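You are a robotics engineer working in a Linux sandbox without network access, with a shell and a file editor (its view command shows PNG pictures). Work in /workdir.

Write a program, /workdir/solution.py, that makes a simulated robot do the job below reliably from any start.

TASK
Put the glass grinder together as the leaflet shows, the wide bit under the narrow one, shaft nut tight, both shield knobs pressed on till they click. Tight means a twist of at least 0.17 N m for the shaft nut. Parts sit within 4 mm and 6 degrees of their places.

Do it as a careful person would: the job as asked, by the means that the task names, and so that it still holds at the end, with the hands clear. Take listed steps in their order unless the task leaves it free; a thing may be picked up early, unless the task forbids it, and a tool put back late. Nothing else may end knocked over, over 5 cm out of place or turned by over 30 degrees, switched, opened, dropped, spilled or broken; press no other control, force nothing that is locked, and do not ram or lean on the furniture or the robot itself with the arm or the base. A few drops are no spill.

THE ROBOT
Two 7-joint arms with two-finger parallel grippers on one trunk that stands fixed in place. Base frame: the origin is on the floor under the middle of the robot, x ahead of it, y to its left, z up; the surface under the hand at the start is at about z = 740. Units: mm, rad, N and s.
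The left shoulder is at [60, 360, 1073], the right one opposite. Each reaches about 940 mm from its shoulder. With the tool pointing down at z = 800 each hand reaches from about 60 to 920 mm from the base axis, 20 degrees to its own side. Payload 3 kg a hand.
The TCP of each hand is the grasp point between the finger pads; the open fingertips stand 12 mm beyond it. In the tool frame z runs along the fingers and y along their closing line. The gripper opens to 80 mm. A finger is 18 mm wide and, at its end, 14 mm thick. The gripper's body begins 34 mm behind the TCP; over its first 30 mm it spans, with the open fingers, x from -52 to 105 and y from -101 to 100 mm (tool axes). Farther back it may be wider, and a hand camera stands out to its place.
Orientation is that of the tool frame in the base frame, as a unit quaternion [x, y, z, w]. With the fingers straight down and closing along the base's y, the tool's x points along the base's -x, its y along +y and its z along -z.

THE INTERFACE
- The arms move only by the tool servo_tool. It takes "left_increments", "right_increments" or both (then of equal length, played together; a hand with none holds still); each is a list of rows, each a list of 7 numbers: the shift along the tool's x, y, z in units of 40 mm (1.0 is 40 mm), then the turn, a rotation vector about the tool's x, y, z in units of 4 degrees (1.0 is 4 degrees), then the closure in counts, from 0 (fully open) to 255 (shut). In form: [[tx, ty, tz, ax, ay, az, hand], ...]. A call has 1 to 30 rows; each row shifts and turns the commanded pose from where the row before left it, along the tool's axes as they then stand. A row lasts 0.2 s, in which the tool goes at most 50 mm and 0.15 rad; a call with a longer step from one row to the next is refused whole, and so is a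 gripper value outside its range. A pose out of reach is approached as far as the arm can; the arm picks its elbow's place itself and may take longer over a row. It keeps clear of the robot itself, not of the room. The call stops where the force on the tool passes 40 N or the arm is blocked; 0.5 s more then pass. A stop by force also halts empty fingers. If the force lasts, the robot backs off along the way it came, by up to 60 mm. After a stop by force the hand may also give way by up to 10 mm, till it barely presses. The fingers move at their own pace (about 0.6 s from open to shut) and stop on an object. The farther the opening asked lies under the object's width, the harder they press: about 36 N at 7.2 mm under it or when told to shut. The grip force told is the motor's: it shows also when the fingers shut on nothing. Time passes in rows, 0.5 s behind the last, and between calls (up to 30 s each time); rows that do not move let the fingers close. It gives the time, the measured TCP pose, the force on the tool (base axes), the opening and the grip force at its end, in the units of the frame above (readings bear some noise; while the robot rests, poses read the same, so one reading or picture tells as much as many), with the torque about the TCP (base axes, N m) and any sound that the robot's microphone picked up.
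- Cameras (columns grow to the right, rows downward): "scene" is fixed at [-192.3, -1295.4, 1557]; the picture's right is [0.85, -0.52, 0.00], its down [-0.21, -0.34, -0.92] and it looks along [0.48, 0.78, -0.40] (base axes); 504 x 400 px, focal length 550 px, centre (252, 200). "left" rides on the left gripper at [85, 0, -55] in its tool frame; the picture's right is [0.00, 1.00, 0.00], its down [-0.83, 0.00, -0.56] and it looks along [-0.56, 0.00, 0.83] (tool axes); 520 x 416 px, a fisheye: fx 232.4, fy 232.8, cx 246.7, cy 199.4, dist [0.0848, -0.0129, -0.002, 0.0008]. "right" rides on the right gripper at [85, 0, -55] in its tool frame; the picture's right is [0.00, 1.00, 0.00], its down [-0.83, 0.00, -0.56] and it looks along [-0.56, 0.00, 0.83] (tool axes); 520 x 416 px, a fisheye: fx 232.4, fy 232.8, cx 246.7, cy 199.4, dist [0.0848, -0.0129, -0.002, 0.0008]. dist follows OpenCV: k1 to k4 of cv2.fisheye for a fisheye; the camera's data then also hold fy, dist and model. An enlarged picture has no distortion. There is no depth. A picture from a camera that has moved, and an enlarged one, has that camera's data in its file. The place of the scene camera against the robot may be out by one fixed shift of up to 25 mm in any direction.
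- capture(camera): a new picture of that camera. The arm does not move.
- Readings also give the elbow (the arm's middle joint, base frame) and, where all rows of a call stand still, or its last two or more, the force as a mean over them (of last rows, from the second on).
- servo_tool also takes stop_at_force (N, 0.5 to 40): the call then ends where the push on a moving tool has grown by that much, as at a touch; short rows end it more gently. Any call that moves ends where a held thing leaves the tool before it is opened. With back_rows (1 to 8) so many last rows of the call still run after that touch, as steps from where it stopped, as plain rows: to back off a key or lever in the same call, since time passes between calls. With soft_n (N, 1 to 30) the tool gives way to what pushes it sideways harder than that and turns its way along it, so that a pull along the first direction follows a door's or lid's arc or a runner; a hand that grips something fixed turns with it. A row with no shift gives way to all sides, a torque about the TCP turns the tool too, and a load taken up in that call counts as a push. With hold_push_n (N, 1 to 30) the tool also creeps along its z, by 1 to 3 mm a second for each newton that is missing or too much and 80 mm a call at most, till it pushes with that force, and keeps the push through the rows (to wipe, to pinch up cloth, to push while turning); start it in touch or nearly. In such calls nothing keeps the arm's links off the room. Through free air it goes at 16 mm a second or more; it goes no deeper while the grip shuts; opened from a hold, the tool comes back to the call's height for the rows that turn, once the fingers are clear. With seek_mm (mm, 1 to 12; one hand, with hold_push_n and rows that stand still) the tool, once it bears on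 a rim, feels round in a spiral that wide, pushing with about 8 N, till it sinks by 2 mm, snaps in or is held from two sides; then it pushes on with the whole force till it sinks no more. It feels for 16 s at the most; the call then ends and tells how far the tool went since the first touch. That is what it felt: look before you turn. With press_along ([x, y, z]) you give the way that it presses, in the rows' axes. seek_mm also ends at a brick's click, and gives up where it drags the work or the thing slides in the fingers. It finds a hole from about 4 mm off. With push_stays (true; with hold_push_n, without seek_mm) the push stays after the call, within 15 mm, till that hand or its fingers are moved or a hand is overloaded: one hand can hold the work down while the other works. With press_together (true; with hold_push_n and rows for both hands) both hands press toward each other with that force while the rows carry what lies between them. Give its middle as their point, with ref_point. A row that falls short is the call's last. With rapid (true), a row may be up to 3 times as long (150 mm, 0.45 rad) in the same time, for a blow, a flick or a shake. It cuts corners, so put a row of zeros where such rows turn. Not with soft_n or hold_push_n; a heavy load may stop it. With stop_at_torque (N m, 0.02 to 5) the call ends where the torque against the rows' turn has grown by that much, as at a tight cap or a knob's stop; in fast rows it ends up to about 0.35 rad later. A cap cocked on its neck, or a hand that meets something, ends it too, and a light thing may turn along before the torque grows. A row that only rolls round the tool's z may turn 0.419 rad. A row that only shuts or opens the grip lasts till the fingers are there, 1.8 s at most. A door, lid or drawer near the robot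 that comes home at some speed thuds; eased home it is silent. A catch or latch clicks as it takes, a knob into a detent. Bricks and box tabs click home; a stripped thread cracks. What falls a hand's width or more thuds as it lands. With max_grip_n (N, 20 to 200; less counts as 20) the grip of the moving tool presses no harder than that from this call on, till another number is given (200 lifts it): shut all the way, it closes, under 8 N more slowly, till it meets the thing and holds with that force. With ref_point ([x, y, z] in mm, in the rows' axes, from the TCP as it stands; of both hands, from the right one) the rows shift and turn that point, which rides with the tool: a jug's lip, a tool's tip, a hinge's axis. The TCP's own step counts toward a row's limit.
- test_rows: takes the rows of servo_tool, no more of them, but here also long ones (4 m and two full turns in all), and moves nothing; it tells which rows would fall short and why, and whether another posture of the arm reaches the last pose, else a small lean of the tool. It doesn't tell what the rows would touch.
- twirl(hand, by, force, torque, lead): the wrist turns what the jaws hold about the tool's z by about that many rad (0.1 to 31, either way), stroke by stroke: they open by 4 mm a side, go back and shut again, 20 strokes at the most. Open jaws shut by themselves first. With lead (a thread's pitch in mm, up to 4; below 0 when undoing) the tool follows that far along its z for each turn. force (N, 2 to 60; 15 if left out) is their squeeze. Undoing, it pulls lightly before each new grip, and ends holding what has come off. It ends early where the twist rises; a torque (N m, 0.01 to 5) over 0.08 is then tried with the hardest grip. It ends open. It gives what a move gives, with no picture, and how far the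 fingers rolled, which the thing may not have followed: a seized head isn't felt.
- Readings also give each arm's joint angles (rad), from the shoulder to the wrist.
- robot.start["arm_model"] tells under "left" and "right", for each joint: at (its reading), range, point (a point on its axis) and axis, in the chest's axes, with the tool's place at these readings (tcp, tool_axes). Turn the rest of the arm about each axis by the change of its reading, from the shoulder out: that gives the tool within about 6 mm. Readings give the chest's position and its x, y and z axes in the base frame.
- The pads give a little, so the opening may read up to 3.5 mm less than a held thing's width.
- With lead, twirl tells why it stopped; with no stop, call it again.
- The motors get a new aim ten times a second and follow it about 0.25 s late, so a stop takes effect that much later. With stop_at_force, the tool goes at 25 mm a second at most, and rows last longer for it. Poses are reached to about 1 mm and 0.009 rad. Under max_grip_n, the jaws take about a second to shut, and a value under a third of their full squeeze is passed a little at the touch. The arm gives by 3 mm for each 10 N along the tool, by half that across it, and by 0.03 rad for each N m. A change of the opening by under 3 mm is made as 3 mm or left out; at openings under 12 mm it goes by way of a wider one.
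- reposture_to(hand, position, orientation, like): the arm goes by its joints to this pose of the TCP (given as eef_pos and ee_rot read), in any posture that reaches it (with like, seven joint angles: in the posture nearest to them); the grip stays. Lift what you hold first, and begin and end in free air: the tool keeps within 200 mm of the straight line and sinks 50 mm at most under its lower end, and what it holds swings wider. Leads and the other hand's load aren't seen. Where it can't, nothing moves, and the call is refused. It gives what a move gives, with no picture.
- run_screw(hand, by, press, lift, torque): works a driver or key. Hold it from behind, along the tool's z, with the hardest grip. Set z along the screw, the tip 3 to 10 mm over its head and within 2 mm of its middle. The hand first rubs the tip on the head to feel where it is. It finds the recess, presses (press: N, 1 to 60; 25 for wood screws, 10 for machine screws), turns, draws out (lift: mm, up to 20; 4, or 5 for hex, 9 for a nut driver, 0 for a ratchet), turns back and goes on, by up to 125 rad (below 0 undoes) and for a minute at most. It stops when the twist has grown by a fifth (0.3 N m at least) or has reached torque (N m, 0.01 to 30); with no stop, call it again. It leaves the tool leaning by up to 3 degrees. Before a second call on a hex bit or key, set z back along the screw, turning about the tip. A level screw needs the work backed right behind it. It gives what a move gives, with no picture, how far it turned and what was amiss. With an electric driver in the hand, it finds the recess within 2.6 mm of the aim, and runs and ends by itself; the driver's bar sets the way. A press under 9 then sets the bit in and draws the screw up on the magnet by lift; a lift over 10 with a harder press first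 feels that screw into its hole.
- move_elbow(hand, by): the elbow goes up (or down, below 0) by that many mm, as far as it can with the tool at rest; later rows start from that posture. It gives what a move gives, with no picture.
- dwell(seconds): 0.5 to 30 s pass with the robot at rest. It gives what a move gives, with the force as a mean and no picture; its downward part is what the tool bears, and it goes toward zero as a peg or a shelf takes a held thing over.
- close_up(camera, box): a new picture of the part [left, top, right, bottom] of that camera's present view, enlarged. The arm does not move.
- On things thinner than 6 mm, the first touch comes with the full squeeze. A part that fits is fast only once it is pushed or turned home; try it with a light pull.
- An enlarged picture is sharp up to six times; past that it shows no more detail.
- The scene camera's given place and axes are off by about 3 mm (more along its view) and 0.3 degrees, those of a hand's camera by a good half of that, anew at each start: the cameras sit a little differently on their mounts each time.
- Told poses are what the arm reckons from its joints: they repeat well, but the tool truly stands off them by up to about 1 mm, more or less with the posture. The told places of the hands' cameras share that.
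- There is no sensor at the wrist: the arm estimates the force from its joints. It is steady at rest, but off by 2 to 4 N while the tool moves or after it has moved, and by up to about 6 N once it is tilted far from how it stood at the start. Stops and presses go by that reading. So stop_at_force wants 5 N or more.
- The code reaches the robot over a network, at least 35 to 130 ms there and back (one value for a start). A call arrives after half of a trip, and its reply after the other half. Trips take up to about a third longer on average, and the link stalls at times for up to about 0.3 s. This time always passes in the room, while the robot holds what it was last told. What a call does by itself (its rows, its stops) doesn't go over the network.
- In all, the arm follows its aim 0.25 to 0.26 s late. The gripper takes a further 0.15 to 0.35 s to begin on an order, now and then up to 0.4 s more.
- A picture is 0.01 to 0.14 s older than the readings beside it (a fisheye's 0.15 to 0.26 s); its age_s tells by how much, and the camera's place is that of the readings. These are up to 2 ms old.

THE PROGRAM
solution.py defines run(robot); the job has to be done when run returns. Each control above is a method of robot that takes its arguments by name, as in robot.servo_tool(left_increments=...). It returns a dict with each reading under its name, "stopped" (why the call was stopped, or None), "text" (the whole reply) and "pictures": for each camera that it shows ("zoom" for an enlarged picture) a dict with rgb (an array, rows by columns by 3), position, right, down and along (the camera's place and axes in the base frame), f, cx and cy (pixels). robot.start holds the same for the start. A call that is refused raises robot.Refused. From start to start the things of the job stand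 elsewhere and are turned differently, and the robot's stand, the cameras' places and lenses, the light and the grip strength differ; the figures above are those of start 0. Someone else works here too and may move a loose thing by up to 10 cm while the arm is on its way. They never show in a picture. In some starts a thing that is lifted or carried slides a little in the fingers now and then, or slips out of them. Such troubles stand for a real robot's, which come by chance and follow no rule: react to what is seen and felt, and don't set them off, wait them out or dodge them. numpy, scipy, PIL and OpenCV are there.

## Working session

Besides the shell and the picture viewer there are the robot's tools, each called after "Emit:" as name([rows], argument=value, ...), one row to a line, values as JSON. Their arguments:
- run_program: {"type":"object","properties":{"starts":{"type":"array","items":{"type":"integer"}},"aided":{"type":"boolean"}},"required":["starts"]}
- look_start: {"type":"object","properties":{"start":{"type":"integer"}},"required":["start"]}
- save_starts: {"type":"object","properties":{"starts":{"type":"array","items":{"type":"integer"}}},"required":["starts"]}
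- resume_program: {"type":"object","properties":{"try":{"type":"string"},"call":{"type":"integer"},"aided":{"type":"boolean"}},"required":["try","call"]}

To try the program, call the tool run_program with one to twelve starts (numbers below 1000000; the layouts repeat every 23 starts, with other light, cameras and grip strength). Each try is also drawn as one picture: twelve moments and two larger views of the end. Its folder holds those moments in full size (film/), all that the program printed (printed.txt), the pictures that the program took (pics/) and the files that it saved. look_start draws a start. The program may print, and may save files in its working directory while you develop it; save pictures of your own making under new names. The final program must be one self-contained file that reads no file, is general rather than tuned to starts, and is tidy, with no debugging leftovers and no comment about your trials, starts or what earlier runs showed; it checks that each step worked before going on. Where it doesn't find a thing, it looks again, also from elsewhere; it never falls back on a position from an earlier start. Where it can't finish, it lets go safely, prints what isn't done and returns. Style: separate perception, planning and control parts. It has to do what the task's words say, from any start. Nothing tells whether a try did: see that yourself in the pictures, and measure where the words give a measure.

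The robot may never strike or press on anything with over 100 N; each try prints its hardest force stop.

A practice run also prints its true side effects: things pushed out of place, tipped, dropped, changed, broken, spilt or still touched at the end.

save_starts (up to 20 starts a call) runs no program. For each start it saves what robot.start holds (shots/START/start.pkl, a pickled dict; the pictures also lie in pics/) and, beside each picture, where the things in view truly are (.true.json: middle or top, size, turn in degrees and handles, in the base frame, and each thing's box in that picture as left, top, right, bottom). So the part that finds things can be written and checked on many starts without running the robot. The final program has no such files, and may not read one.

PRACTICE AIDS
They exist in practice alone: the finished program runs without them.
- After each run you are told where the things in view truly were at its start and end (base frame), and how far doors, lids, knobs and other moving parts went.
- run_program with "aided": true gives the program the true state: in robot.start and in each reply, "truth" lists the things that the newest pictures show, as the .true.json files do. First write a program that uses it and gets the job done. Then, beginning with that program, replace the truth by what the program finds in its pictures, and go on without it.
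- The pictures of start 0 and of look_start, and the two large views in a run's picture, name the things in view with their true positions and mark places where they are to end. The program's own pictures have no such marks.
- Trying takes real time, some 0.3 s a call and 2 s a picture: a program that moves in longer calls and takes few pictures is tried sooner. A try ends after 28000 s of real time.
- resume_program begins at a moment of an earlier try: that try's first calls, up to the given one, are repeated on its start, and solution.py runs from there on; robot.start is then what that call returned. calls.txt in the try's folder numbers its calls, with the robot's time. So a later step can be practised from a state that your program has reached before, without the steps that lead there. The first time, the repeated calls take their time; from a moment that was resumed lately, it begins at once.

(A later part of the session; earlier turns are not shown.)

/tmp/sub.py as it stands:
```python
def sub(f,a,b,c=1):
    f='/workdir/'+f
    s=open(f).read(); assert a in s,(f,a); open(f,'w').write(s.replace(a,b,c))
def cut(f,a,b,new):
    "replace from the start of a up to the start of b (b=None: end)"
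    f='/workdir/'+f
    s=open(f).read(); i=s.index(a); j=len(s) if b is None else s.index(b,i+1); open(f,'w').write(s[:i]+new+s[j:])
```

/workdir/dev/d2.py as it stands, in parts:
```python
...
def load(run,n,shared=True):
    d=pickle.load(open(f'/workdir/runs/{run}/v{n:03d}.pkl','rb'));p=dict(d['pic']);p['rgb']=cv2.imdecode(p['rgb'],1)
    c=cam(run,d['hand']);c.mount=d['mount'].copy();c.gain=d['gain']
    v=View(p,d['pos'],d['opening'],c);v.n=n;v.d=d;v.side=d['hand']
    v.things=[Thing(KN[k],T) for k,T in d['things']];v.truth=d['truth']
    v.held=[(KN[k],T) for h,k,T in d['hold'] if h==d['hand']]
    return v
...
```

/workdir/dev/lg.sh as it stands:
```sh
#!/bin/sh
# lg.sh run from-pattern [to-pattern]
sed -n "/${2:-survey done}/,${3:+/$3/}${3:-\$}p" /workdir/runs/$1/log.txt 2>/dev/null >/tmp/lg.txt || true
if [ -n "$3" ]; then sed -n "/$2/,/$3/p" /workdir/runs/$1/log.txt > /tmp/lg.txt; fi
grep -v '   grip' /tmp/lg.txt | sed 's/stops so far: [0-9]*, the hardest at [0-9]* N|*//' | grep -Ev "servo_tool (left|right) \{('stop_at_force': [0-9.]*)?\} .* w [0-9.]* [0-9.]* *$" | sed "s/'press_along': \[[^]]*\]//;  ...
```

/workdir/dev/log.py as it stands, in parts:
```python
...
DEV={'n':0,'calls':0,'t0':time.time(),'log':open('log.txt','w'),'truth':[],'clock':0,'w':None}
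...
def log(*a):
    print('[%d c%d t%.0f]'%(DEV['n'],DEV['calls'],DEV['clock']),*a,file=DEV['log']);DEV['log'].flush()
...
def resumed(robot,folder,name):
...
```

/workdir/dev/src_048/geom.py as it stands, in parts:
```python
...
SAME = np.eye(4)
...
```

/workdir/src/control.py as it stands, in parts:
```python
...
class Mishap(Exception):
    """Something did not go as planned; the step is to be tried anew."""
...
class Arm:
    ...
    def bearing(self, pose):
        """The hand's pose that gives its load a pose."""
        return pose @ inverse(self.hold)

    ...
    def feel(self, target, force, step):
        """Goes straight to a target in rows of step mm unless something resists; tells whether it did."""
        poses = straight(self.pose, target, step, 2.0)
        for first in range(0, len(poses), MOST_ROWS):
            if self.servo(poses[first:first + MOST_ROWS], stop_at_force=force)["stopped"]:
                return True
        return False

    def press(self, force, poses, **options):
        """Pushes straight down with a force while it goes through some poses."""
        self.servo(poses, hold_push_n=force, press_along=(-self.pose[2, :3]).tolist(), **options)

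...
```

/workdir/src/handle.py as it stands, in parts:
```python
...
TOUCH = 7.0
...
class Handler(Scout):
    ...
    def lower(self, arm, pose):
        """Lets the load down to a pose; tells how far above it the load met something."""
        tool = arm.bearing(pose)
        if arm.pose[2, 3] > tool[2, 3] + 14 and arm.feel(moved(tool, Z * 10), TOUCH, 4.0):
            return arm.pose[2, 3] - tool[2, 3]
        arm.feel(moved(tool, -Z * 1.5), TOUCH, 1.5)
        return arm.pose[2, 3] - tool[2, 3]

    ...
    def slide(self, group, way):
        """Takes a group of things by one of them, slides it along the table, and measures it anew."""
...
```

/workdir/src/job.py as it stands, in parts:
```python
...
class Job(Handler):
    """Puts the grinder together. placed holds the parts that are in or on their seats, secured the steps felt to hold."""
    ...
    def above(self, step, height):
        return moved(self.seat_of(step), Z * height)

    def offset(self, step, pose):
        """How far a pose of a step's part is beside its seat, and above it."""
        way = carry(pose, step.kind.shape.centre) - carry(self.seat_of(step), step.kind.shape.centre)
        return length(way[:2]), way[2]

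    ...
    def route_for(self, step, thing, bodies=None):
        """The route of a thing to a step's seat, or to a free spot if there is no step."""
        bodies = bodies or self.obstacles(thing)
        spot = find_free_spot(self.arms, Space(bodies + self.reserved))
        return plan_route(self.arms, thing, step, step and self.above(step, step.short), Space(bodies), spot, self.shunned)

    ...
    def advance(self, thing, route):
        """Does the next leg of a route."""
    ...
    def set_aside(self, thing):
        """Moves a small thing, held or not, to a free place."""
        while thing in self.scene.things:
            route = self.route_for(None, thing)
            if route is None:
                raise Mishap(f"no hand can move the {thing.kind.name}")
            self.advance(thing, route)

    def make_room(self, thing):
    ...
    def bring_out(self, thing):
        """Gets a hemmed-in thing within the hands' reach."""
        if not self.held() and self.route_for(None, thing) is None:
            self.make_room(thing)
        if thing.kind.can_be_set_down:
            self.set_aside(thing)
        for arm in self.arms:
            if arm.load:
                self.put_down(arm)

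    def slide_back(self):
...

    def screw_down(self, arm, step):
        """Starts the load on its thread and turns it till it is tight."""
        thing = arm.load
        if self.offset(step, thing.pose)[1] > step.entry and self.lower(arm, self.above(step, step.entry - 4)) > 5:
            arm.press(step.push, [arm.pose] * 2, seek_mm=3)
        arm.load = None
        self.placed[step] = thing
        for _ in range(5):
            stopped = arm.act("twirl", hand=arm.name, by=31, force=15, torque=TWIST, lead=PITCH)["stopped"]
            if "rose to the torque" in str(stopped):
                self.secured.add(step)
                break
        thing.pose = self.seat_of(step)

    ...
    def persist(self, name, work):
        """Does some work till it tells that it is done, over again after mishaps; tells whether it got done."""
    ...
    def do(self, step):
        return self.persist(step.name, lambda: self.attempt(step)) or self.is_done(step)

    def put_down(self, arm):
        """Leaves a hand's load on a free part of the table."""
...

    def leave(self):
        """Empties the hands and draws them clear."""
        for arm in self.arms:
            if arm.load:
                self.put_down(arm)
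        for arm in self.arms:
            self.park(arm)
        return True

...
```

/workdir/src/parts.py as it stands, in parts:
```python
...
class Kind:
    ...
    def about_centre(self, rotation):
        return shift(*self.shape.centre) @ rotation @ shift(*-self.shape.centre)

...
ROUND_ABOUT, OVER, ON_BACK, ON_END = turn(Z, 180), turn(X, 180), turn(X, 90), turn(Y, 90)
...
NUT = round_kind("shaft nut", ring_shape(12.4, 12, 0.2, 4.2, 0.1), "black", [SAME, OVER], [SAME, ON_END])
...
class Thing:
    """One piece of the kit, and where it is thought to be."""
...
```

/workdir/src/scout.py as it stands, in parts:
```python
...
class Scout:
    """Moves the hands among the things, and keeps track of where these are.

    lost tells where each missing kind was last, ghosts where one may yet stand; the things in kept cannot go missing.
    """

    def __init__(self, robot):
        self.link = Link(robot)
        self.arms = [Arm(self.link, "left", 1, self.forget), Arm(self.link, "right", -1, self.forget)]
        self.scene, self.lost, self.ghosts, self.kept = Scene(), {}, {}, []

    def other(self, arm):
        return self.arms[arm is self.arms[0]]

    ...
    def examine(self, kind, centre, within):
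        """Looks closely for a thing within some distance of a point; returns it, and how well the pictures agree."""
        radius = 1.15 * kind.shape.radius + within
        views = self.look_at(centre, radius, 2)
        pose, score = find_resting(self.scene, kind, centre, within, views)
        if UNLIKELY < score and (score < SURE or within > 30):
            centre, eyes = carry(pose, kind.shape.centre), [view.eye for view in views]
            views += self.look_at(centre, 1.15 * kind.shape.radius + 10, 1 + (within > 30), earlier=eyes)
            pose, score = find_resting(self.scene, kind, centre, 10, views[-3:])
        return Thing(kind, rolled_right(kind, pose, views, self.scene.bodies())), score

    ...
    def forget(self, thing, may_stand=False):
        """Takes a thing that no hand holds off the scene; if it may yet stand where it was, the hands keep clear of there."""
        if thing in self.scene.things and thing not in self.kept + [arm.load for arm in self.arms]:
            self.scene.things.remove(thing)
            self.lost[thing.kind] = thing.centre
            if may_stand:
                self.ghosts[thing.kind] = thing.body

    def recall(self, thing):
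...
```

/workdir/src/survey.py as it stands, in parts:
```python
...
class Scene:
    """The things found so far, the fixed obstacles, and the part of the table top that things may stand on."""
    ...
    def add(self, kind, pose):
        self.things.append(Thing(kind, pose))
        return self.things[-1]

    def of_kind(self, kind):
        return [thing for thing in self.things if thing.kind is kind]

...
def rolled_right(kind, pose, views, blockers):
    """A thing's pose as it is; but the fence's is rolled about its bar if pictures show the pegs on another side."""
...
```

```bash
cd /workdir/dev; for s in 211 215 217 218 219 220 221 222; do echo $s $(grep -c MISHAP ../runs/054_start$s/log.txt) $(tail -2 ../runs/054_start$s/log.txt | cut -c1-80 | tr '\n' ' '); done; W=170 ./lg.sh 054_start215 '===== shaft nut' | grep -v "group\|refit" | head -60
```

```text
211 4 [241 c1263 t2193] not done: [] [241 c1263 t2193] END cpu 128 real 1925 mem 247
215 3 [199 c1179 t4600] END cpu 154 real 5001 mem 246
217 0 [219 c1119 t1808] not done: [] [219 c1119 t1808] END cpu 88 real 1617 mem 240
218 1 [227 c1129 t1883] not done: [] [227 c1129 t1883] END cpu 107 real 1688 mem 243
219 0 [212 c1031 t1620] not done: [] [212 c1031 t1620] END cpu 77 real 1491 mem 243
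220 7 [353 c1656 t2941] not done: [] [353 c1656 t2941] END cpu 184 real 2282 mem 245
221 2 [220 c1127 t1854] not done: [] [220 c1127 t1854] END cpu 89 real 1617 mem 248
222 0 [227 c1219 t2098] not done: [] [227 c1219 t2098] END cpu 120 real 1843 mem 243
[162 c874 t1451] ===== shaft nut state06_874.pkl cpu 141 real 1074
[162 c874 t1451] route shaft nut [618. -240. 760.] ('4.3', 'right', '[618. -242. 771.] yaw -109 lean 30', 'rest [380. 4. 759.] yaw 100 lean 14') 4.0s
[163 c882 t1471] near shaft nut [618.8 -239.7 760.7] yaw 12.0 tilt 0.1 d [0.4 0.6 0.3 0.1 -0. 0.9] s 0.80 [162]
[164 c891 t1483] held shaft nut d(tool) [0.3 -0.1 0.2 0.4 -0. 0.1] [163]
[164 c891 t1483] route shaft nut [618. -239. 807.] ('2.5', 'right', '[618. -241. 818.] yaw -108 lean 30', 'rest [379. 6. 759.] yaw -60 lean 14')
[164 c894 t1492] right {} [379.9, 6.1, 796.4] F [-1.2, -1.2, 1.3] w 0.0 22.4 stop 9: the held thing left the tool
[164 c896 t1494] MISHAP the shaft nut is not in the fingers
[167 c909 t1521] examine shaft nut [347.2 41.6 746.1] yaw -17.6 tilt 0.2 score 0.78 1.6s
[167 c909 t1521] route shaft nut [347. 42. 746.] ('1.0', 'left', '[347. 42. 755.] yaw -78 lean 0', 'direct [653. 137. 893.] yaw -44 lean 0') 0.3s
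[168 c916 t1536] near shaft nut [347.6 42.9 746.6] yaw -17.0 tilt 0.1 d [0.5 1.3 0.5 -0.2 0. 0.5] s 0.80 [167]
[169 c929 t1551] held shaft nut d(tool) [-1. 0.1 0.9 -0.2 0.8 -0. ] [168]
[169 c929 t1551] route shaft nut [348. 42. 792.] ('0.0', 'left', '[348. 43. 802.] yaw -77 lean 0', 'direct [652. 138. 893.] yaw -44 lean 1')
[171 c933 t1557] held shaft nut d(tool) [-0.6 0. 0.4 -0.1 -0.7 0. ] [170]
[172 c937 t1561] held shaft nut d(tool) [-0.4 -0. 0.2 -0.3 -0.1 0. ] [171]
[172 c942 t1568] lowered, left -1.6
[172 c943 t1630] twirl left {'hand': 'left', 'by': 31, 'force': 15, 'torque': 0.25, 'lead': 1.25} [652.5, 137.3, 900.2] F [0.6, -0.5, 0.4] w 36.4 0.1 fingers rolled: 19.1
[172 c944 t1690] twirl left {'hand': 'left', 'by': 31, 'force': 15, 'torque': 0.25, 'lead': 1.25} [652.3, 136.3, 900.6] F [-0.4, 0.9, 0.5] w 35.4 0.2 fingers rolled: 15.7
[172 c945 t1750] twirl left {'hand': 'left', 'by': 31, 'force': 15, 'torque': 0.25, 'lead': 1.25} [652.0, 136.7, 901.0] F [0.4, 0.6, 0.5] w 35.4 0.0 fingers rolled: 15.70
[172 c946 t1810] twirl left {'hand': 'left', 'by': 31, 'force': 15, 'torque': 0.25, 'lead': 1.25} [652.1, 136.7, 900.9] F [0.2, 0.8, -0.1] w 35.4 0.0 fingers rolled: 15.5
[172 c947 t1873] twirl left {'hand': 'left', 'by': 31, 'force': 15, 'torque': 0.25, 'lead': 1.25} [652.2, 136.3, 900.3] F [1.0, 0.0, 0.1] w 35.5 0.0 fingers rolled: 12.58
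[174 c955 t1884] SEATED [0.4 0.4] s 0.75 [172, 173]
[174 c955 t1884] regrip ('left', '[653. 137. 889.] yaw -149 lean 0') 0.4s
[175 c959 t1888] near shaft nut [652.9 136.6 884. ] yaw -89.4 tilt 0.1 d [-0.2 -0.5 0.3 -0. -0. -0.1] s 0.73 [174]
[175 c970 t1961] twirl left {'hand': 'left', 'by': 31, 'force': 15, 'torque': 0.25, 'lead': 1.25} [652.0, 136.8, 888.6] F [-0.1, 0.6, -0.3] w 35.8 0.1 fingers rolled: 17.
[175 c971 t2022] twirl left {'hand': 'left', 'by': 31, 'force': 15, 'torque': 0.25, 'lead': 1.25} [652.5, 136.5, 889.4] F [0.3, 0.1, 0.1] w 35.8 0.0 fingers rolled: 15.70
[175 c972 t2082] twirl left {'hand': 'left', 'by': 31, 'force': 15, 'torque': 0.25, 'lead': 1.25} [652.4, 136.7, 889.6] F [0.5, 1.7, 0.2] w 35.9 0.1 fingers rolled: 15.70
[175 c973 t2141] twirl left {'hand': 'left', 'by': 31, 'force': 15, 'torque': 0.25, 'lead': 1.25} [652.3, 136.6, 891.1] F [0.3, 0.5, -1.2] w 35.8 0.1 fingers rolled: 15.7
[175 c974 t2202] twirl left {'hand': 'left', 'by': 31, 'force': 15, 'torque': 0.25, 'lead': 1.25} [652.3, 136.7, 892.7] F [1.1, -1.5, -1.3] w 35.8 0.0 fingers rolled: 15.
[177 c982 t2213] SEATED [0.4 0.4] s 0.73 [175, 176]
[177 c982 t2213] regrip ('left', '[653. 137. 889.] yaw -149 lean 0')
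[178 c986 t2217] near shaft nut [652.9 136.6 884.1] yaw -89.2 tilt 0.1 d [-0.2 -0.5 0.4 -0. 0.1 0.1] s 0.72 [177]
[178 c996 t2290] twirl left {'hand': 'left', 'by': 31, 'force': 15, 'torque': 0.25, 'lead': 1.25} [652.2, 137.1, 888.6] F [0.2, -1.0, -1.3] w 35.9 0.2 fingers rolled: 17.
[178 c997 t2350] twirl left {'hand': 'left', 'by': 31, 'force': 15, 'torque': 0.25, 'lead': 1.25} [652.9, 136.1, 889.0] F [0.3, -0.7, -0.7] w 35.8 0.1 fingers rolled: 15.
[178 c998 t2409] twirl left {'hand': 'left', 'by': 31, 'force': 15, 'torque': 0.25, 'lead': 1.25} [652.2, 135.9, 890.2] F [0.8, -1.4, -0.8] w 35.8 0.0 fingers rolled: 15.
[178 c999 t2470] twirl left {'hand': 'left', 'by': 31, 'force': 15, 'torque': 0.25, 'lead': 1.25} [652.9, 137.4, 890.8] F [-0.7, -1.0, -1.1] w 35.8 0.0 fingers rolled: 15
[178 c1000 t2530] twirl left {'hand': 'left', 'by': 31, 'force': 15, 'torque': 0.25, 'lead': 1.25} [652.6, 136.1, 892.1] F [0.2, -0.5, 0.1] w 35.8 0.0 fingers rolled: 15.
[180 c1008 t2542] SEATED [0.6 0.3] s 0.74 [178, 179]
[180 c1008 t2542] regrip ('left', '[653. 137. 889.] yaw -149 lean 0')
[181 c1012 t2545] near shaft nut [653.2 136.4 884.2] yaw -89.2 tilt 0.1 d [0.1 -0.7 0.5 -0. 0.1 0.1] s 0.75 [180]
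[181 c1018 t2615] twirl left {'hand': 'left', 'by': 31, 'force': 15, 'torque': 0.25, 'lead': 1.25} [651.8, 136.5, 889.6] F [-0.6, -1.0, -0.6] w 35.8 0.1 fingers rolled: 1
[181 c1019 t2674] twirl left {'hand': 'left', 'by': 31, 'force': 15, 'torque': 0.25, 'lead': 1.25} [651.7, 136.6, 890.0] F [0.7, -1.7, -0.5] w 35.8 0.2 fingers rolled: 15
[181 c1020 t2735] twirl left {'hand': 'left', 'by': 31, 'force': 15, 'torque': 0.25, 'lead': 1.25} [652.6, 136.6, 892.0] F [0.7, -0.3, -1.1] w 35.8 0.0 fingers rolled: 15
[181 c1021 t2794] twirl left {'hand': 'left', 'by': 31, 'force': 15, 'torque': 0.25, 'lead': 1.25} [651.9, 136.8, 894.8] F [0.4, -1.7, 0.4] w 35.8 0.0 fingers rolled: 15.
[181 c1022 t2854] twirl left {'hand': 'left', 'by': 31, 'force': 15, 'torque': 0.25, 'lead': 1.25} [652.1, 136.8, 896.3] F [-0.1, -0.7, 0.0] w 35.5 0.0 fingers rolled: 15
[183 c1030 t2866] SEATED [0.2 0.3] s 0.75 [181, 182]
[183 c1030 t2866] regrip ('left', '[653. 137. 889.] yaw -149 lean 0')
[184 c1034 t2869] near shaft nut [652.8 136.7 883.9] yaw -89.5 tilt 0.1 d [-0.3 -0.4 0.3 -0.1 -0. -0.2] s 0.75 [183]
[184 c1044 t2942] twirl left {'hand': 'left', 'by': 31, 'force': 15, 'torque': 0.25, 'lead': 1.25} [652.1, 137.1, 889.5] F [1.1, -0.6, -0.3] w 35.8 0.2 fingers rolled: 17
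[184 c1045 t3002] twirl left {'hand': 'left', 'by': 31, 'force': 15, 'torque': 0.25, 'lead': 1.25} [652.2, 136.2, 891.4] F [1.5, -1.1, 0.2] w 35.8 0.1 fingers rolled: 15.
[184 c1046 t3062] twirl left {'hand': 'left', 'by': 31, 'force': 15, 'torque': 0.25, 'lead': 1.25} [651.9, 136.7, 895.1] F [1.3, 0.0, 0.3] w 35.8 0.1 fingers rolled: 15.7
[184 c1047 t3122] twirl left {'hand': 'left', 'by': 31, 'force': 15, 'torque': 0.25, 'lead': 1.25} [652.0, 137.0, 896.8] F [-0.2, -0.5, 0.6] w 35.5 0.1 fingers rolled: 15
[184 c1048 t3182] twirl left {'hand': 'left', 'by': 31, 'force': 15, 'torque': 0.25, 'lead': 1.25} [652.0, 136.1, 898.1] F [0.4, -1.3, 0.9] w 35.5 0.0 fingers rolled: 15.
[186 c1056 t3194] SEATED [0.4 0.4] s 0.74 [184, 185]
[186 c1056 t3194] regrip ('left', '[653. 137. 889.] yaw -149 lean 0')
[187 c1060 t3198] near shaft nut [652.8 136.5 884.2] yaw -89.4 tilt 0.0 d [-0.3 -0.5 0.5 -0. 0. -0.1] s 0.73 [186]
[187 c1071 t3271] twirl left {'hand': 'left', 'by': 31, 'force': 15, 'torque': 0.25, 'lead': 1.25} [652.2, 137.3, 888.3] F [1.1, 0.1, -0.5] w 35.8 0.1 fingers rolled: 17.
[187 c1072 t3331] twirl left {'hand': 'left', 'by': 31, 'force': 15, 'torque': 0.25, 'lead': 1.25} [651.8, 136.7, 889.7] F [0.4, -0.6, 0.3] w 35.8 0.1 fingers rolled: 15.
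[187 c1073 t3390] twirl left {'hand': 'left', 'by': 31, 'force': 15, 'torque': 0.25, 'lead': 1.25} [652.1, 137.2, 890.7] F [1.9, -1.0, 0.4] w 35.8 0.0 fingers rolled: 15.
[187 c1074 t3451] twirl left {'hand': 'left', 'by': 31, 'force': 15, 'torque': 0.25, 'lead': 1.25} [652.2, 136.2, 892.0] F [1.2, -0.9, -0.4] w 35.8 0.0 fingers rolled: 15
[187 c1075 t3521] twirl left {'hand': 'left', 'by': 31, 'force': 15, 'torque': 0.25, 'lead': 1.25} [652.4, 136.0, 894.4] F [1.9, -0.5, 1.9] w 35.8 0.1 fingers rolled: 18.
```

```bash
cd /workdir/dev; grep twirl ../runs/054_start215/log.txt | head -7 | sed 's/.*1.25}//' | cut -c1-330; echo; grep twirl ../runs/054_start217/log.txt | sed 's/.*1.25}//' | cut -c1-330; echo; for r in ../runs/05[134]_start*; do echo -n "$(basename $r | sed 's/_start/:/'): "; grep twirl $r/log.txt | head -6 | sed 's/.*rolled: \([0-9.]*\).*/\1/' | tr '\n' ' '; echo; done
```

```text
 [652.5, 137.3, 900.2] F [0.6, -0.5, 0.4] w 36.4 0.1 fingers rolled: 19.199|strokes: 7
 [652.3, 136.3, 900.6] F [-0.4, 0.9, 0.5] w 35.4 0.2 fingers rolled: 15.708|strokes: 6
 [652.0, 136.7, 901.0] F [0.4, 0.6, 0.5] w 35.4 0.0 fingers rolled: 15.708|strokes: 6
 [652.1, 136.7, 900.9] F [0.2, 0.8, -0.1] w 35.4 0.0 fingers rolled: 15.533|strokes: 6
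 [652.2, 136.3, 900.3] F [1.0, 0.0, 0.1] w 35.5 0.0 fingers rolled: 12.584|strokes: 7
 [652.0, 136.8, 888.6] F [-0.1, 0.6, -0.3] w 35.8 0.1 fingers rolled: 17.279|strokes: 7
 [652.5, 136.5, 889.4] F [0.3, 0.1, 0.1] w 35.8 0.0 fingers rolled: 15.708|strokes: 6

 [674.5, 94.7, 896.3] F [0.0, 0.7, 1.7] w 35.8 0.1 fingers rolled: 18.151|strokes: 7
 [674.7, 94.5, 892.5] F [1.2, -0.4, 1.0] w 35.8 0.0 fingers rolled: 15.708|strokes: 6
 [674.5, 93.3, 891.5] F [-0.1, 0.6, 0.6] w 36.0 0.0 fingers rolled: 4.154|strokes: 4|stopped: the twist at the wrist rose to the torque asked for

051:108: 18.326 15.708 4.328 
051:114: 19.373 15.533 6.789 
051:200: 18.675 15.708 3.211 
051:201: 20.246 15.533 1.763 
051:202: 19.897 15.708 2.182 
051:203: 18.675 15.708 3.211 
051:204: 20.246 15.708 2.182 
051:205: 17.977 15.708 4.346 
053:200: 18.5 15.533 3.892 
053:211: 20.769 15.708 1.117 
053:212: 20.071 15.708 2.164 
053:213: 18.326 15.708 3.648 
053:214: 19.199 15.708 2.601 
053:215: 18.85 15.708 3.211 
053:216: 20.595 15.533 1.763 
053:28: 
054:211: 17.628 15.708 5.515 
054:215: 19.199 15.708 15.708 15.533 12.584 17.279 
054:217: 18.151 15.708 4.154 
054:218: 18.151 15.708 6.353 
054:219: 19.548 15.708 2.723 
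054:220: 17.279 15.708 5.236 
054:221: 17.104 15.708 4.782 
054:222: 17.977 15.708 3.892 
```

```bash
cd /workdir/dev; ls ../runs/054_start215 | grep -v "^v" | tr '\n' ' '; grep -n "stop.*force\|blocked" ../runs/054_start215/log.txt | grep -v "stop_at_force': 7" | cut -c1-300 | head; grep -i "twirl" ../runs/054_start215/calls.txt | head -3 | cut -c1-400
```

```text
calls.txt film film.png log.txt pics printed.txt scene.pkl solution.py start.pkl state00_463.pkl state01_511.pkl state02_569.pkl state03_656.pkl state04_769.pkl state05_812.pkl state06_874.pkl stateCC_209.pkl 73:[78 c372 t698]    servo_tool left {'stop_at_force': 38.0} [656.0, 147.9, 857.4] F [-2.7, 1.0, 0.0] w 7.8 33.2 stopped in row 5 (left hand): the force on the tool passed its limit at 40 N (the readings are from after the stop); the commanded pose is now the measured one
125:[113 c562 t988]    servo_tool left {'hold_push_n': 28, 'press_along': [-0.7037280837773433, -0.0019387716311091707, 0.7104667657727776], 'seek_mm': 3} [653.5, 134.8, 838.3] F [0.2, 0.5, 1.8] w 21.6 31.3 the left tool went since the first touch: [0.0, -0.1, -16.0]|stopped in row 2 (left hand): th
168:[134 c703 t1206]    servo_tool right {'stop_at_force': 15.0} [379.8, 2.7, 762.0] F [-3.7, -0.2, -0.5] w 13.3 4.2 stopped in row 1 (right hand): the held thing left the tool; the commanded pose is now the measured one
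210:[153 c824 t1387]    servo_tool left {'stop_at_force': 15.0} [489.5, -269.4, 779.8] F [0.8, 0.6, -0.8] w 0.0 25.0 stopped in row 5 (left hand): the held thing left the tool; the commanded pose is now the measured one
360:    stopped = arm.act("twirl", hand=arm.name, by=31, force=15, torque=TWIST, lead=PITCH)["stopped"]
943 1630.2 s twirl
944 1689.9 s twirl
945 1749.8 s twirl
```

```bash
cd /workdir/dev; cat > /tmp/q.py <<'E'
import pickle,sys
for run,ns in (('054_start215',range(161,180)),):
  for n in ns:
    d=pickle.load(open(f'/workdir/runs/{run}/v{n:03d}.pkl','rb'))
    print(n,[ {k:t[k] for k in t if k not in('boxes','box')} for t in d['truth'] if 'nut' in t['name']], len(d['truth']))
E
python3 /tmp/q.py | cut -c1-250; python3 d2.py 054_start215 3 -420 162 163 167 168 171 173
```

```text
161 [] 16
162 [] 16
163 [] 16
164 [] 16
165 [] 16
166 [] 16
167 [] 16
168 [] 16
169 [] 16
170 [] 16
171 [] 16
172 [] 16
173 [] 16
174 [] 16
175 [] 16
176 [] 16
177 [] 16
178 [] 16
179 [] 16
```

View /tmp/m.png

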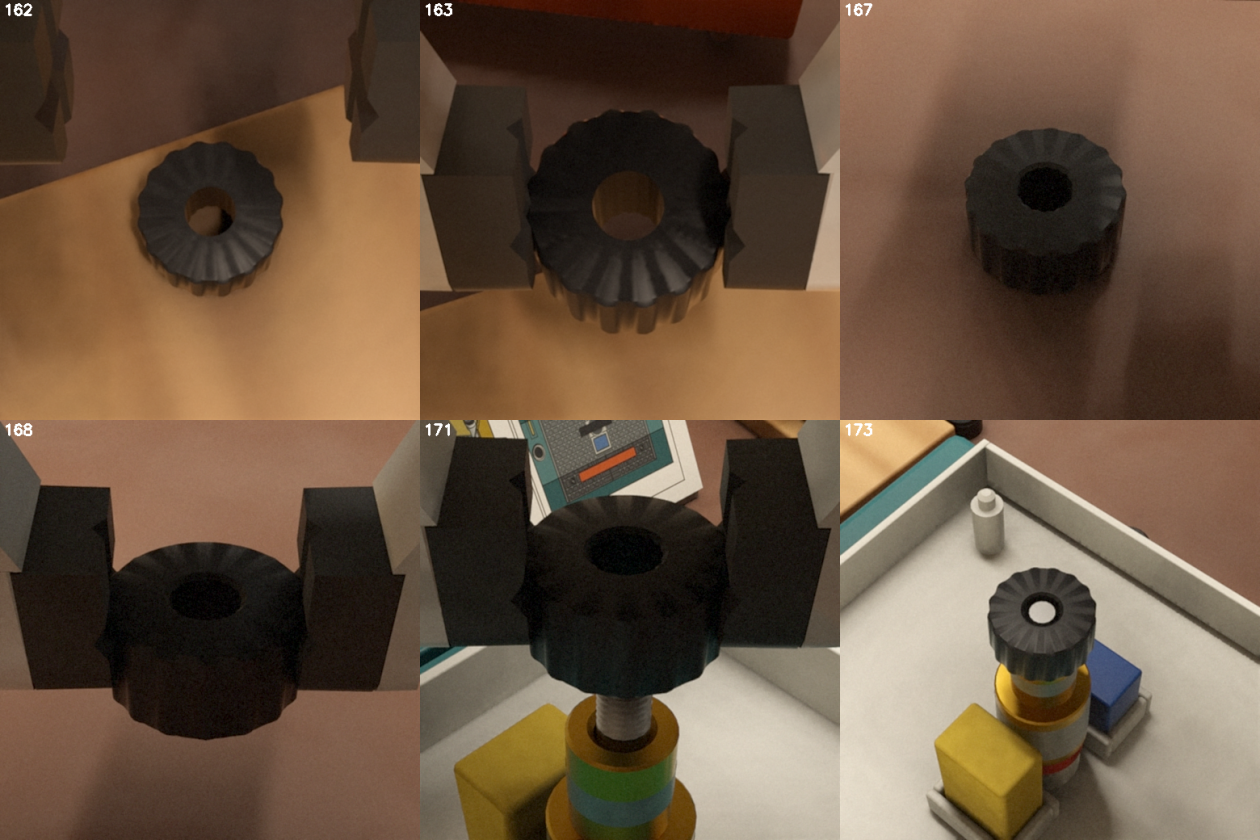

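```bash
cd /workdir/dev; for r in ../runs/05[134]_start*; do grep -B2 -m1 twirl $r/log.txt | grep -o "left -\?[0-9.]*$" | tr '\n' ' '; done; echo; cat > /tmp/q.py <<'E'
import json,glob
S=set()
for f in glob.glob('/workdir/shots/*/pics/*.true.json'):
    d=json.load(open(f)); d=d if isinstance(d,list) else d['things']
    for t in d:
        if 'nut' in t['name']: S.add((f.split('/')[3],t.get('tilt')))
print(S)
E
python3 /tmp/q.py; grep -n "NUT" ../src/*.py | cut -c1-170; cat e10.py
```

```text
left 0.3 left 2.3 left -0.2 left -0.1 left 0.3 left 0.0 left -0.2 left -0.1 left 0.3 left -0.1 left -1.1 left 0.0 left -0.1 left 0.3 left -0.0 left -0.1 left -1.6 left -0.3 left 3.1 left -0.0 left -0.8 left -0.5 left 0.2 
set()
../src/parts.py:249:NUT = round_kind("shaft nut", ring_shape(12.4, 12, 0.2, 4.2, 0.1), "black", [SAME, OVER], [SAME, ON_END])
../src/parts.py:265:HANDLES = {HOUSING: [HOUSING, NUT, POST], BOARD: [BOARD], RACK: [RACK, NARROW_GUARD]}
../src/parts.py:307:        Step("shaft nut", NUT, shift(0, 0, 138), 12, screwed=True),
../src/scout.py:14:LOOSE_KINDS = [TRAY, GRID, GRID, SHIELD, FENCE, SEAL, FILLER, SPONGE, WIDE_BIT, NARROW_BIT, NUT, KNOB, KNOB]
RESUME=None
STEPS=None
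DROPS=[11]
RANDOM_DROPS=0
RNG=np.random.default_rng(int(time.time()*1000)%100000)
_follow=Arm.follow
def follow(self,legs):
    if self.load and DEV.get('drop') and sys._getframe(1).f_code.co_name=='travel':
        DEV['drop']=False;poses=sum(legs,[]);d=RNG.uniform(30,170)
        k=next((k for k,p in enumerate(poses) if length((p-self.pose)[:2,3])>d),len(poses)-1)
        _follow(self,[poses[:k+1]]);log('INJECTED DROP',self.load.kind.name,self.load.centre)
        w=self.opening;self.set_opening(min(80,w+14));self.link.call('dwell',seconds=1.0);self.set_opening(0);self.check_grip()
    _follow(self,legs)
Arm.follow=follow
def run(robot):
    try:
        w=resumed(robot,*RESUME) if RESUME else Job(robot)
        if not RESUME: w.persist('survey',w.survey)
        if STEPS is None and (not RESUME or w.at=='CC'): w.persist('clear',w.clear_the_way)
        drops=DROPS+list(RNG.choice([k for k in range(18) if k not in DROPS+[10]],RANDOM_DROPS,replace=False));log('drops',drops)
        for k,step in enumerate(w.steps):
            if STEPS is not None and k not in STEPS: continue
            DEV['drop']=k in drops and not w.is_done(step);DEV['mish']=0;DEV['most']=7
            try: ok=w.do(step)
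            except BaseException:
                log(traceback.format_exc()[-900:]);ok=False
                if time.time()-DEV['t0']>DEV.get('cap',5000): break
            DEV['mish']=0
            if not ok:
                log('FAILED',step.name);print('FAILED',k,step.name);dump_job(w,'failed%02d_%d.pkl'%(k,DEV['calls']));w.lost.clear();w.slid=[]
                if w.held(): w.persist('leave',w.leave);w.lost.clear()
        DEV['t0']+=200
        w.persist('leave',w.leave)
        log('not done:',[s.name for s in w.steps if not w.is_done(s)]);dump_job(w,'end.pkl')
    except BaseException: log(traceback.format_exc());print('EXC',traceback.format_exc()[-300:])
    log('END cpu %.0f real %.0f mem %d'%(time.process_time(),time.time()-DEV['t0'],resource.getrusage(0).ru_maxrss/1000))
```

```bash
cd /workdir; cat > /tmp/ed.py <<'E'
from sub import *
sub('src/parts.py','''0.1), "black", [SAME, OVER], [SAME, ON_END])''','''0.1), "black", [SAME], [SAME, ON_END, OVER])''')
sub('src/scout.py','''the things in kept cannot go missing.
''','''the things in kept cannot go missing.
    The nut looks the same either way up, so nut_axis tells which way it pointed last.
''')
sub('src/scout.py','''Scene(), {}, {}, []
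''','''Scene(), {}, {}, []
        self.nut_axis = Z
''')
sub('src/scout.py','''        return Thing(kind, rolled_right(''','''        if kind is NUT and pose[:3, 2] @ self.nut_axis < 0:
            pose = pose @ kind.about_centre(OVER)
        return Thing(kind, rolled_right(''')
sub('src/scout.py','''            self.lost[thing.kind] = thing.centre
''','''            self.lost[thing.kind] = thing.centre
            if thing.kind is NUT:
                self.nut_axis = thing.pose[:3, 2]
''')
cut('src/job.py','    def screw_down','        arm.load = None\n        self.placed[step] = thing','''    def finds_thread(self, arm, step):
        """Feels whether the load is on its thread, or else meets that on the way down."""
        start, over = arm.pose, arm.bearing(self.above(step, step.entry + 2.5))
        if start[2, 3] < over[2, 3] - 3 and arm.feel(over, TOUCH, 1.5):
            arm.slide(start)
            return True
        if self.lower(arm, self.above(step, 2)) > step.entry - 1:
            arm.press(step.push, [arm.pose] * 2, seek_mm=3)
        return self.offset(step, arm.load.pose)[1] > 3

    def screw_down(self, arm, step):
        """Starts the load on its thread and turns it till it is tight; if it runs past the thread, it is upside down."""
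        thing = arm.load
        if not self.finds_thread(arm, step):
            arm.hold = arm.hold @ thing.kind.about_centre(OVER)
            raise Mishap(f"the {step.name} finds no thread this way up")
''')
E
PYTHONPATH=/tmp python3 /tmp/ed.py; cd dev; cat > e11.py <<'E'
RESUME=None
_ft=Job.finds_thread
def ft(self,arm,step):
    r=_ft(self,arm,step);log('FINDS THREAD',r,self.offset(step,arm.load.pose))
    if not r and not DEV.get('lied'):
        DEV['lied']=1;arm.slide(arm.bearing(self.above(step,6)));return True
    return r
Job.finds_thread=ft
def run(robot):
    try:
        w=resumed(robot,*RESUME)
        nut=w.scene.of_kind(NUT)[0];nut.pose=nut.pose@NUT.about_centre(OVER)
        log('done',w.do(w.steps[6]))
        w.persist('leave',w.leave)
    except BaseException: log(traceback.format_exc());print('EXC',traceback.format_exc()[-300:])
    log('END cpu %.0f real %.0f mem %d'%(time.process_time(),time.time()-DEV['t0'],resource.getrusage(0).ru_maxrss/1000))
E
./res.sh 054_start219 06 e11.py; cat t22.py | head -30
```

```text
3412 /workdir/solution.py
state06_474.pkl
from sim import *
from job import *
def tl(tool): 
    l,y=lean_and_yaw(tool);return '%s yaw %.0f lean %.0f'%(tool[:3,3].round(),y,np.degrees(length(l)))
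def desc(r): return r and ('%.1f'%r.cost,r.pick.arm.name,tl(r.pick.tool),'rest '+tl(r.rest.tool) if r.rest else 'handover' if r.take else 'drag '+tl(r.drag.tool) if r.drag else 'direct '+tl(r.place.tool))
def settled(kind, pose):
    ups = [(lie @ twin)[2, :3] for lie in kind.lies for twin in kind.symmetries]
    up = pose[:3, :3] @ max(ups, key=lambda up: up @ pose[2, :3])
    rotation = turn(unit(np.cross(up, Z)), angle_between(up, Z)) @ frame(pose[:3, :3], 0)
    return kind.resting(rotation, *carry(pose, kind.shape.centre)[:2], TABLE)
def tag(r): return r.pick.arm.name[0]+('r' if r.rest else 'h' if r.take else 'd' if r.drag else '')+'%.0f'%r.cost
def bring(w,th,tags,depth=0):
    r=w.route_for(None,th);group=None
    if not r and not depth:
        room=plan_room(w.arms,th,w.slidable(),w.scene)
        if not room: tags.append('NOROOM');return
        group,way,bl=room;w.reserved+=displaced(group,0)+displaced(group,way)
        for b in bl: tags.append('['+b.kind.name.split()[-1]);bring(w,b,tags,1)
        tags.append('%s%s'%(group[0].kind.name,way[:2].round().astype(int).tolist()))
        for t in group: t.pose=moved(t.pose,way)
        r=w.route_for(None,th)
    if r: tags.append(tag(r));th.pose=settled(th.kind,r.rest.part)
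    else: tags.append('FAIL')
    if group:
        if not plan_slide(w.arms,group,-way,w.obstacles(*group)): tags.append('NOBACK')
        for t in group: t.pose=moved(t.pose,-way)
def plan_all(run,name,verbose=False,w=None):
    w=w or world(run,name,Job)[0];out=[];imagined={}
    for step in w.steps:
        th=next((t for t in w.loose(step.kind) if t not in imagined),None);t=time.time()
```

Emit:
resume_program(try="054_start219", call=474, aided=true)

```text
start 219: the program ran to its end; ended at 1240 s after 152 calls; force stops 0; side effects: none; picture: runs/055_start219/film.png
truly, at the start (base frame, mm): grinder housing middle [680.0, 299.0, 815.0], turned -3.0 degrees; water tray middle [520.0, 545.0, 755.0], turned 14.0 degrees; work grid middle [708.0, 499.0, 748.0], turned -13.0 degrees; work grid middle [901.0, 581.0, 748.0], turned -153.0 degrees; shaft seal middle [604.0, -12.0, 758.0], turned 84.0 degrees; wide grinding bit middle [728.0, 87.0, 752.0], turned -19.0 degrees; narrow grinding bit middle [522.0, 263.0, 750.0], turned -8.0 degrees; wick sponge middle [508.0, -92.0, 761.0], turned -127.0 degrees; filler block middle [653.0, -156.0, 752.0], turned 170.0 degrees; straight fence middle [878.0, -154.0, 752.0], turned 18.0 degrees; wide splash guard middle [822.0, -85.0, 794.0], turned 6.0 degrees; narrow splash guard middle [812.0, 5.0, 794.0], turned 6.0 degrees; shield post middle [675.0, -30.0, 818.0], turned -90.0 degrees; narrow splash guard middle [817.0, -40.0, 794.0], turned 6.0 degrees; shield post middle [675.0, -85.0, 818.0], turned -90.0 degrees; eye shield middle [597.0, 756.0, 750.0], turned 164.0 degrees
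truly, at the end (base frame, mm): grinder housing middle [680.0, 298.0, 815.0], turned -3.0 degrees; water tray middle [681.0, 294.0, 825.0], turned -3.0 degrees; work grid middle [708.0, 499.0, 748.0], turned -13.0 degrees; work grid middle [901.0, 581.0, 748.0], turned -153.0 degrees; shaft seal middle [680.0, 294.0, 830.0], turned 109.0 degrees; wide grinding bit middle [680.0, 294.0, 846.0], turned 65.0 degrees; narrow grinding bit middle [680.0, 293.0, 868.0], turned -7.0 degrees; wick sponge middle [681.0, 317.0, 835.0], turned -3.0 degrees; filler block middle [679.0, 272.0, 826.0], turned 177.0 degrees; straight fence middle [878.0, -154.0, 752.0], turned 18.0 degrees; wide splash guard middle [822.0, -85.0, 794.0], turned 6.0 degrees; narrow splash guard middle [812.0, 5.0, 794.0], turned 6.0 degrees; shield post middle [675.0, -30.0, 818.0], turned -90.0 degrees; narrow splash guard middle [817.0, -40.0, 794.0], turned 6.0 degrees; shield post middle [675.0, -85.0, 818.0], turned -90.0 degrees; eye shield middle [597.0, 756.0, 750.0], turned 164.0 degrees
shaft nut: the shaft nut finds no thread this way up
shaft nut: no hand can move the shaft nut
shaft nut: no hand can move the shaft nut
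shaft nut: no hand can move the shaft nut
shaft nut: no hand can move the shaft nut
shaft nut: no hand can move the shaft nut
shaft nut: no hand can move the shaft nut
shaft nut: no hand can move the shaft nut
shaft nut: no hand can move the shaft nut
shaft nut: no hand can move the shaft nut
shaft nut: no hand can move the shaft nut
shaft nut: no hand can move the shaft nut
shaft nut: no hand can move the shaft nut
```

```bash
cd /workdir/dev; W=200 ./lg.sh 055_start219 '===== shaft nut' | grep -v "group\|refit" | head -42
```

```text
[106 c474 t0] ===== shaft nut state06_474.pkl cpu 1 real 402
[106 c474 t0] route shaft nut [376. 131. 746.] ('13.0', 'left', '[375. 129. 758.] yaw -120 lean 45', 'rest [385. 14. 758.] yaw -120 lean 32') 1.5s
[107 c479 t732] near shaft nut [375.6 130.7 746. ] yaw 0.3 tilt 179.9 d [-0.5 -0.2 0. -0. 0. 0.5] s 0.82 [106]
[108 c493 t746] held shaft nut d(tool) [0.3 0.1 0. -0.1 -0.2 0. ] [107]
[108 c493 t746] route shaft nut [375. 131. 793.] ('11.0', 'left', '[374. 129. 804.] yaw -120 lean 45', 'rest [385. 14. 758.] yaw -120 lean 32')
[109 c499 t756] held shaft nut d(tool) [1. -0. -0.2 -0.1 -0.1 0. ] [108]
[109 c502 t761] left f7.0 [384.6, 13.5, 758.8] F [-2.1, 1.2, 2.3] w 23.6 29.6 stop 7: force
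[109 c502 t761] lowered, left 0.4
[111 c510 t772] examine shaft nut [383.4 7.1 751.4] yaw -115.0 tilt 89.8 score 0.86 0.3s
[111 c510 t772] route shaft nut [383. 7. 751.] ('5.5', 'right', '[381. 3. 759.] yaw 58 lean 15', 'rest [377. 7. 759.] yaw 140 lean 43') 2.1s
[112 c517 t788] near shaft nut [384.1 6.8 751.7] yaw -117.9 tilt 89.8 d [0.7 -0.3 0.3 0. -0. -0.8] s 0.71 [111]
[113 c531 t802] held shaft nut d(tool) [0.4 -0.1 -0.4 0. 1.2 -0.2] [112]
[113 c531 t802] route shaft nut [384. 6. 799.] ('4.4', 'right', '[382. 3. 806.] yaw 57 lean 14', 'rest [381. 9. 759.] yaw 80 lean 42')
[114 c535 t809] held shaft nut d(tool) [0.2 0. -0.1 0. 0. 0.2] [113]
[114 c540 t816] right f7.0 [380.8, 9.4, 759.2] F [0.7, 1.7, -1.2] w 22.4 29.7 stop 7: force
[114 c540 t816] lowered, left 0.6
[116 c548 t828] examine shaft nut [381.9 4.1 746.2] yaw -7.0 tilt 0.1 score 0.80 0.3s
[116 c548 t828] route shaft nut [382. 4. 746.] ('0.8', 'left', '[382. 4. 755.] yaw -82 lean 0', 'direct [679. 293. 893.] yaw -33 lean 0') 0.2s
[117 c555 t844] near shaft nut [380.7 5.4 746.4] yaw -7.1 tilt 0.1 d [-1.2 1.3 0.2 -0.2 0. -0.1] s 0.81 [116]
[118 c569 t859] held shaft nut d(tool) [-0.3 -0. 0.8 -0.1 0.5 -0. ] [117]
[118 c569 t859] route shaft nut [380. 5. 793.] ('0.0', 'left', '[380. 5. 802.] yaw -82 lean 0', 'direct [679. 293. 893.] yaw -33 lean 0')
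[120 c574 t865] held shaft nut d(tool) [-0.2 0. 0.2 -0.1 -0. -0. ] [119]
[121 c578 t869] held shaft nut d(tool) [-0.2 0. 0.1 -0.1 -0.6 -0. ] [120]
[121 c586 t878] lowered, left -1.1
[121 c586 t878] FINDS THREAD False (0.25767146009513137, np.float64(0.8736625471560728))
[121 c588 t943] twirl left {'hand': 'left', 'by': 31, 'force': 15, 'torque': 0.25, 'lead': 1.25} [679.2, 292.5, 899.3] F [-3.0, -0.3, -1.1] w 38.6 0.0 fingers rolled: 19.024|strokes: 7
[121 c589 t1003] twirl left {'hand': 'left', 'by': 31, 'force': 15, 'torque': 0.25, 'lead': 1.25} [678.7, 292.5, 899.4] F [-3.9, 2.5, -0.2] w 35.5 0.1 fingers rolled: 15.708|strokes: 6
[121 c590 t1064] twirl left {'hand': 'left', 'by': 31, 'force': 15, 'torque': 0.25, 'lead': 1.25} [678.4, 292.9, 901.1] F [-3.8, 1.5, -0.2] w 35.5 0.0 fingers rolled: 15.708|strokes: 6
[121 c591 t1124] twirl left {'hand': 'left', 'by': 31, 'force': 15, 'torque': 0.25, 'lead': 1.25} [679.1, 292.1, 900.9] F [-2.2, -1.1, -0.4] w 35.5 0.0 fingers rolled: 15.708|strokes: 6
[121 c592 t1184] twirl left {'hand': 'left', 'by': 31, 'force': 15, 'torque': 0.25, 'lead': 1.25} [678.9, 292.3, 900.9] F [-1.8, -0.7, 0.4] w 35.5 0.0 fingers rolled: 15.708|strokes: 6
[123 c600 t1195] SEATED [0.6 0.4] s 0.74 [121, 122]
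[123 c600 t1195] regrip ('left', '[679. 293. 889.] yaw -123 lean 0') 0.3s
[124 c604 t1198] near shaft nut [679.6 293.4 884.9] yaw -2.7 tilt 0.2 d [0.5 0.1 1. -0.2 0.1 0.1] s 0.77 [123]
[124 c616 t1215] lowered, left -1.1
[124 c616 t1215] FINDS THREAD False (0.2252953892663664, np.float64(0.8623985019420388))
[124 c616 t1215] MISHAP the shaft nut finds no thread this way up
[124 c617 t1217] route shaft nut [679. 294. 925.] None
[124 c617 t1217] route shaft nut [679. 294. 925.] None
[124 c617 t1217] MISHAP no hand can move the shaft nut
[124 c618 t1219] route shaft nut [679. 293. 965.] None
[124 c618 t1219] route shaft nut [679. 293. 965.] None
[124 c618 t1219] MISHAP no hand can move the shaft nut
```

```bash
cd /workdir; cat > /tmp/ed.py <<'E'
from sub import *
sub('src/job.py','''        while thing in self.scene.things:
            route = self.route_for(None, thing)
            if route is None:
                raise Mishap(f"no hand can move the {thing.kind.name}")
            self.advance(thing, route)
''','''        while thing in self.scene.things and (route := self.route_for(None, thing)):
            self.advance(thing, route)
        self.empty_hands()
        if thing in self.scene.things:
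            raise Mishap(f"no hand can move the {thing.kind.name}")
''')
sub('src/job.py','''            self.set_aside(thing)
        for arm in self.arms:
            if arm.load:
                self.put_down(arm)
''','''            self.set_aside(thing)
        self.empty_hands()
''')
sub('src/job.py','''    def leave(self):
        """Empties the hands and draws them clear."""
        for arm in self.arms:
            if arm.load:
                self.put_down(arm)
''','''    def empty_hands(self):
        for arm in self.arms:
            if arm.load:
                self.put_down(arm)

    def leave(self):
        """Empties the hands and draws them clear."""
        self.empty_hands()
''')
E
PYTHONPATH=/tmp python3 /tmp/ed.py; cd dev; ./res.sh 054_start219 06 e11.py
```

```text
3413 /workdir/solution.py
state06_474.pkl
```

Emit:
resume_program(try="054_start219", call=474, aided=true)

```text
start 219: the program ran to its end; ended at 1596 s after 271 calls; force stops 0; side effects: none; picture: runs/056_start219/film.png
truly, at the start (base frame, mm): grinder housing middle [680.0, 299.0, 815.0], turned -3.0 degrees; water tray middle [520.0, 545.0, 755.0], turned 14.0 degrees; work grid middle [708.0, 499.0, 748.0], turned -13.0 degrees; work grid middle [901.0, 581.0, 748.0], turned -153.0 degrees; shaft seal middle [604.0, -12.0, 758.0], turned 84.0 degrees; wide grinding bit middle [728.0, 87.0, 752.0], turned -19.0 degrees; narrow grinding bit middle [522.0, 263.0, 750.0], turned -8.0 degrees; wick sponge middle [508.0, -92.0, 761.0], turned -127.0 degrees; filler block middle [653.0, -156.0, 752.0], turned 170.0 degrees; straight fence middle [878.0, -154.0, 752.0], turned 18.0 degrees; wide splash guard middle [822.0, -85.0, 794.0], turned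 6.0 degrees; narrow splash guard middle [812.0, 5.0, 794.0], turned 6.0 degrees; shield post middle [675.0, -30.0, 818.0], turned -90.0 degrees; narrow splash guard middle [817.0, -40.0, 794.0], turned 6.0 degrees; shield post middle [675.0, -85.0, 818.0], turned -90.0 degrees; eye shield middle [597.0, 756.0, 750.0], turned 164.0 degrees
truly, at the end (base frame, mm): grinder housing middle [680.0, 298.0, 815.0], turned -3.0 degrees; water tray middle [681.0, 294.0, 825.0], turned -3.0 degrees; work grid middle [708.0, 499.0, 748.0], turned -13.0 degrees; work grid middle [901.0, 581.0, 748.0], turned -153.0 degrees; shaft seal middle [680.0, 294.0, 830.0], turned 109.0 degrees; wide grinding bit middle [680.0, 294.0, 846.0], turned 64.0 degrees; narrow grinding bit middle [680.0, 294.0, 868.0], turned -10.0 degrees; wick sponge middle [681.0, 317.0, 835.0], turned -3.0 degrees; filler block middle [679.0, 272.0, 826.0], turned 177.0 degrees; straight fence middle [878.0, -154.0, 752.0], turned 18.0 degrees; wide splash guard middle [822.0, -85.0, 794.0], turned 6.0 degrees; narrow splash guard middle [812.0, 5.0, 794.0], turned 6.0 degrees; shield post middle [675.0, -30.0, 818.0], turned -90.0 degrees; narrow splash guard middle [817.0, -40.0, 794.0], turned 6.0 degrees; shield post middle [675.0, -85.0, 818.0], turned -90.0 degrees; eye shield middle [597.0, 756.0, 750.0], turned 164.0 degrees
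shaft nut: the shaft nut finds no thread this way up
```

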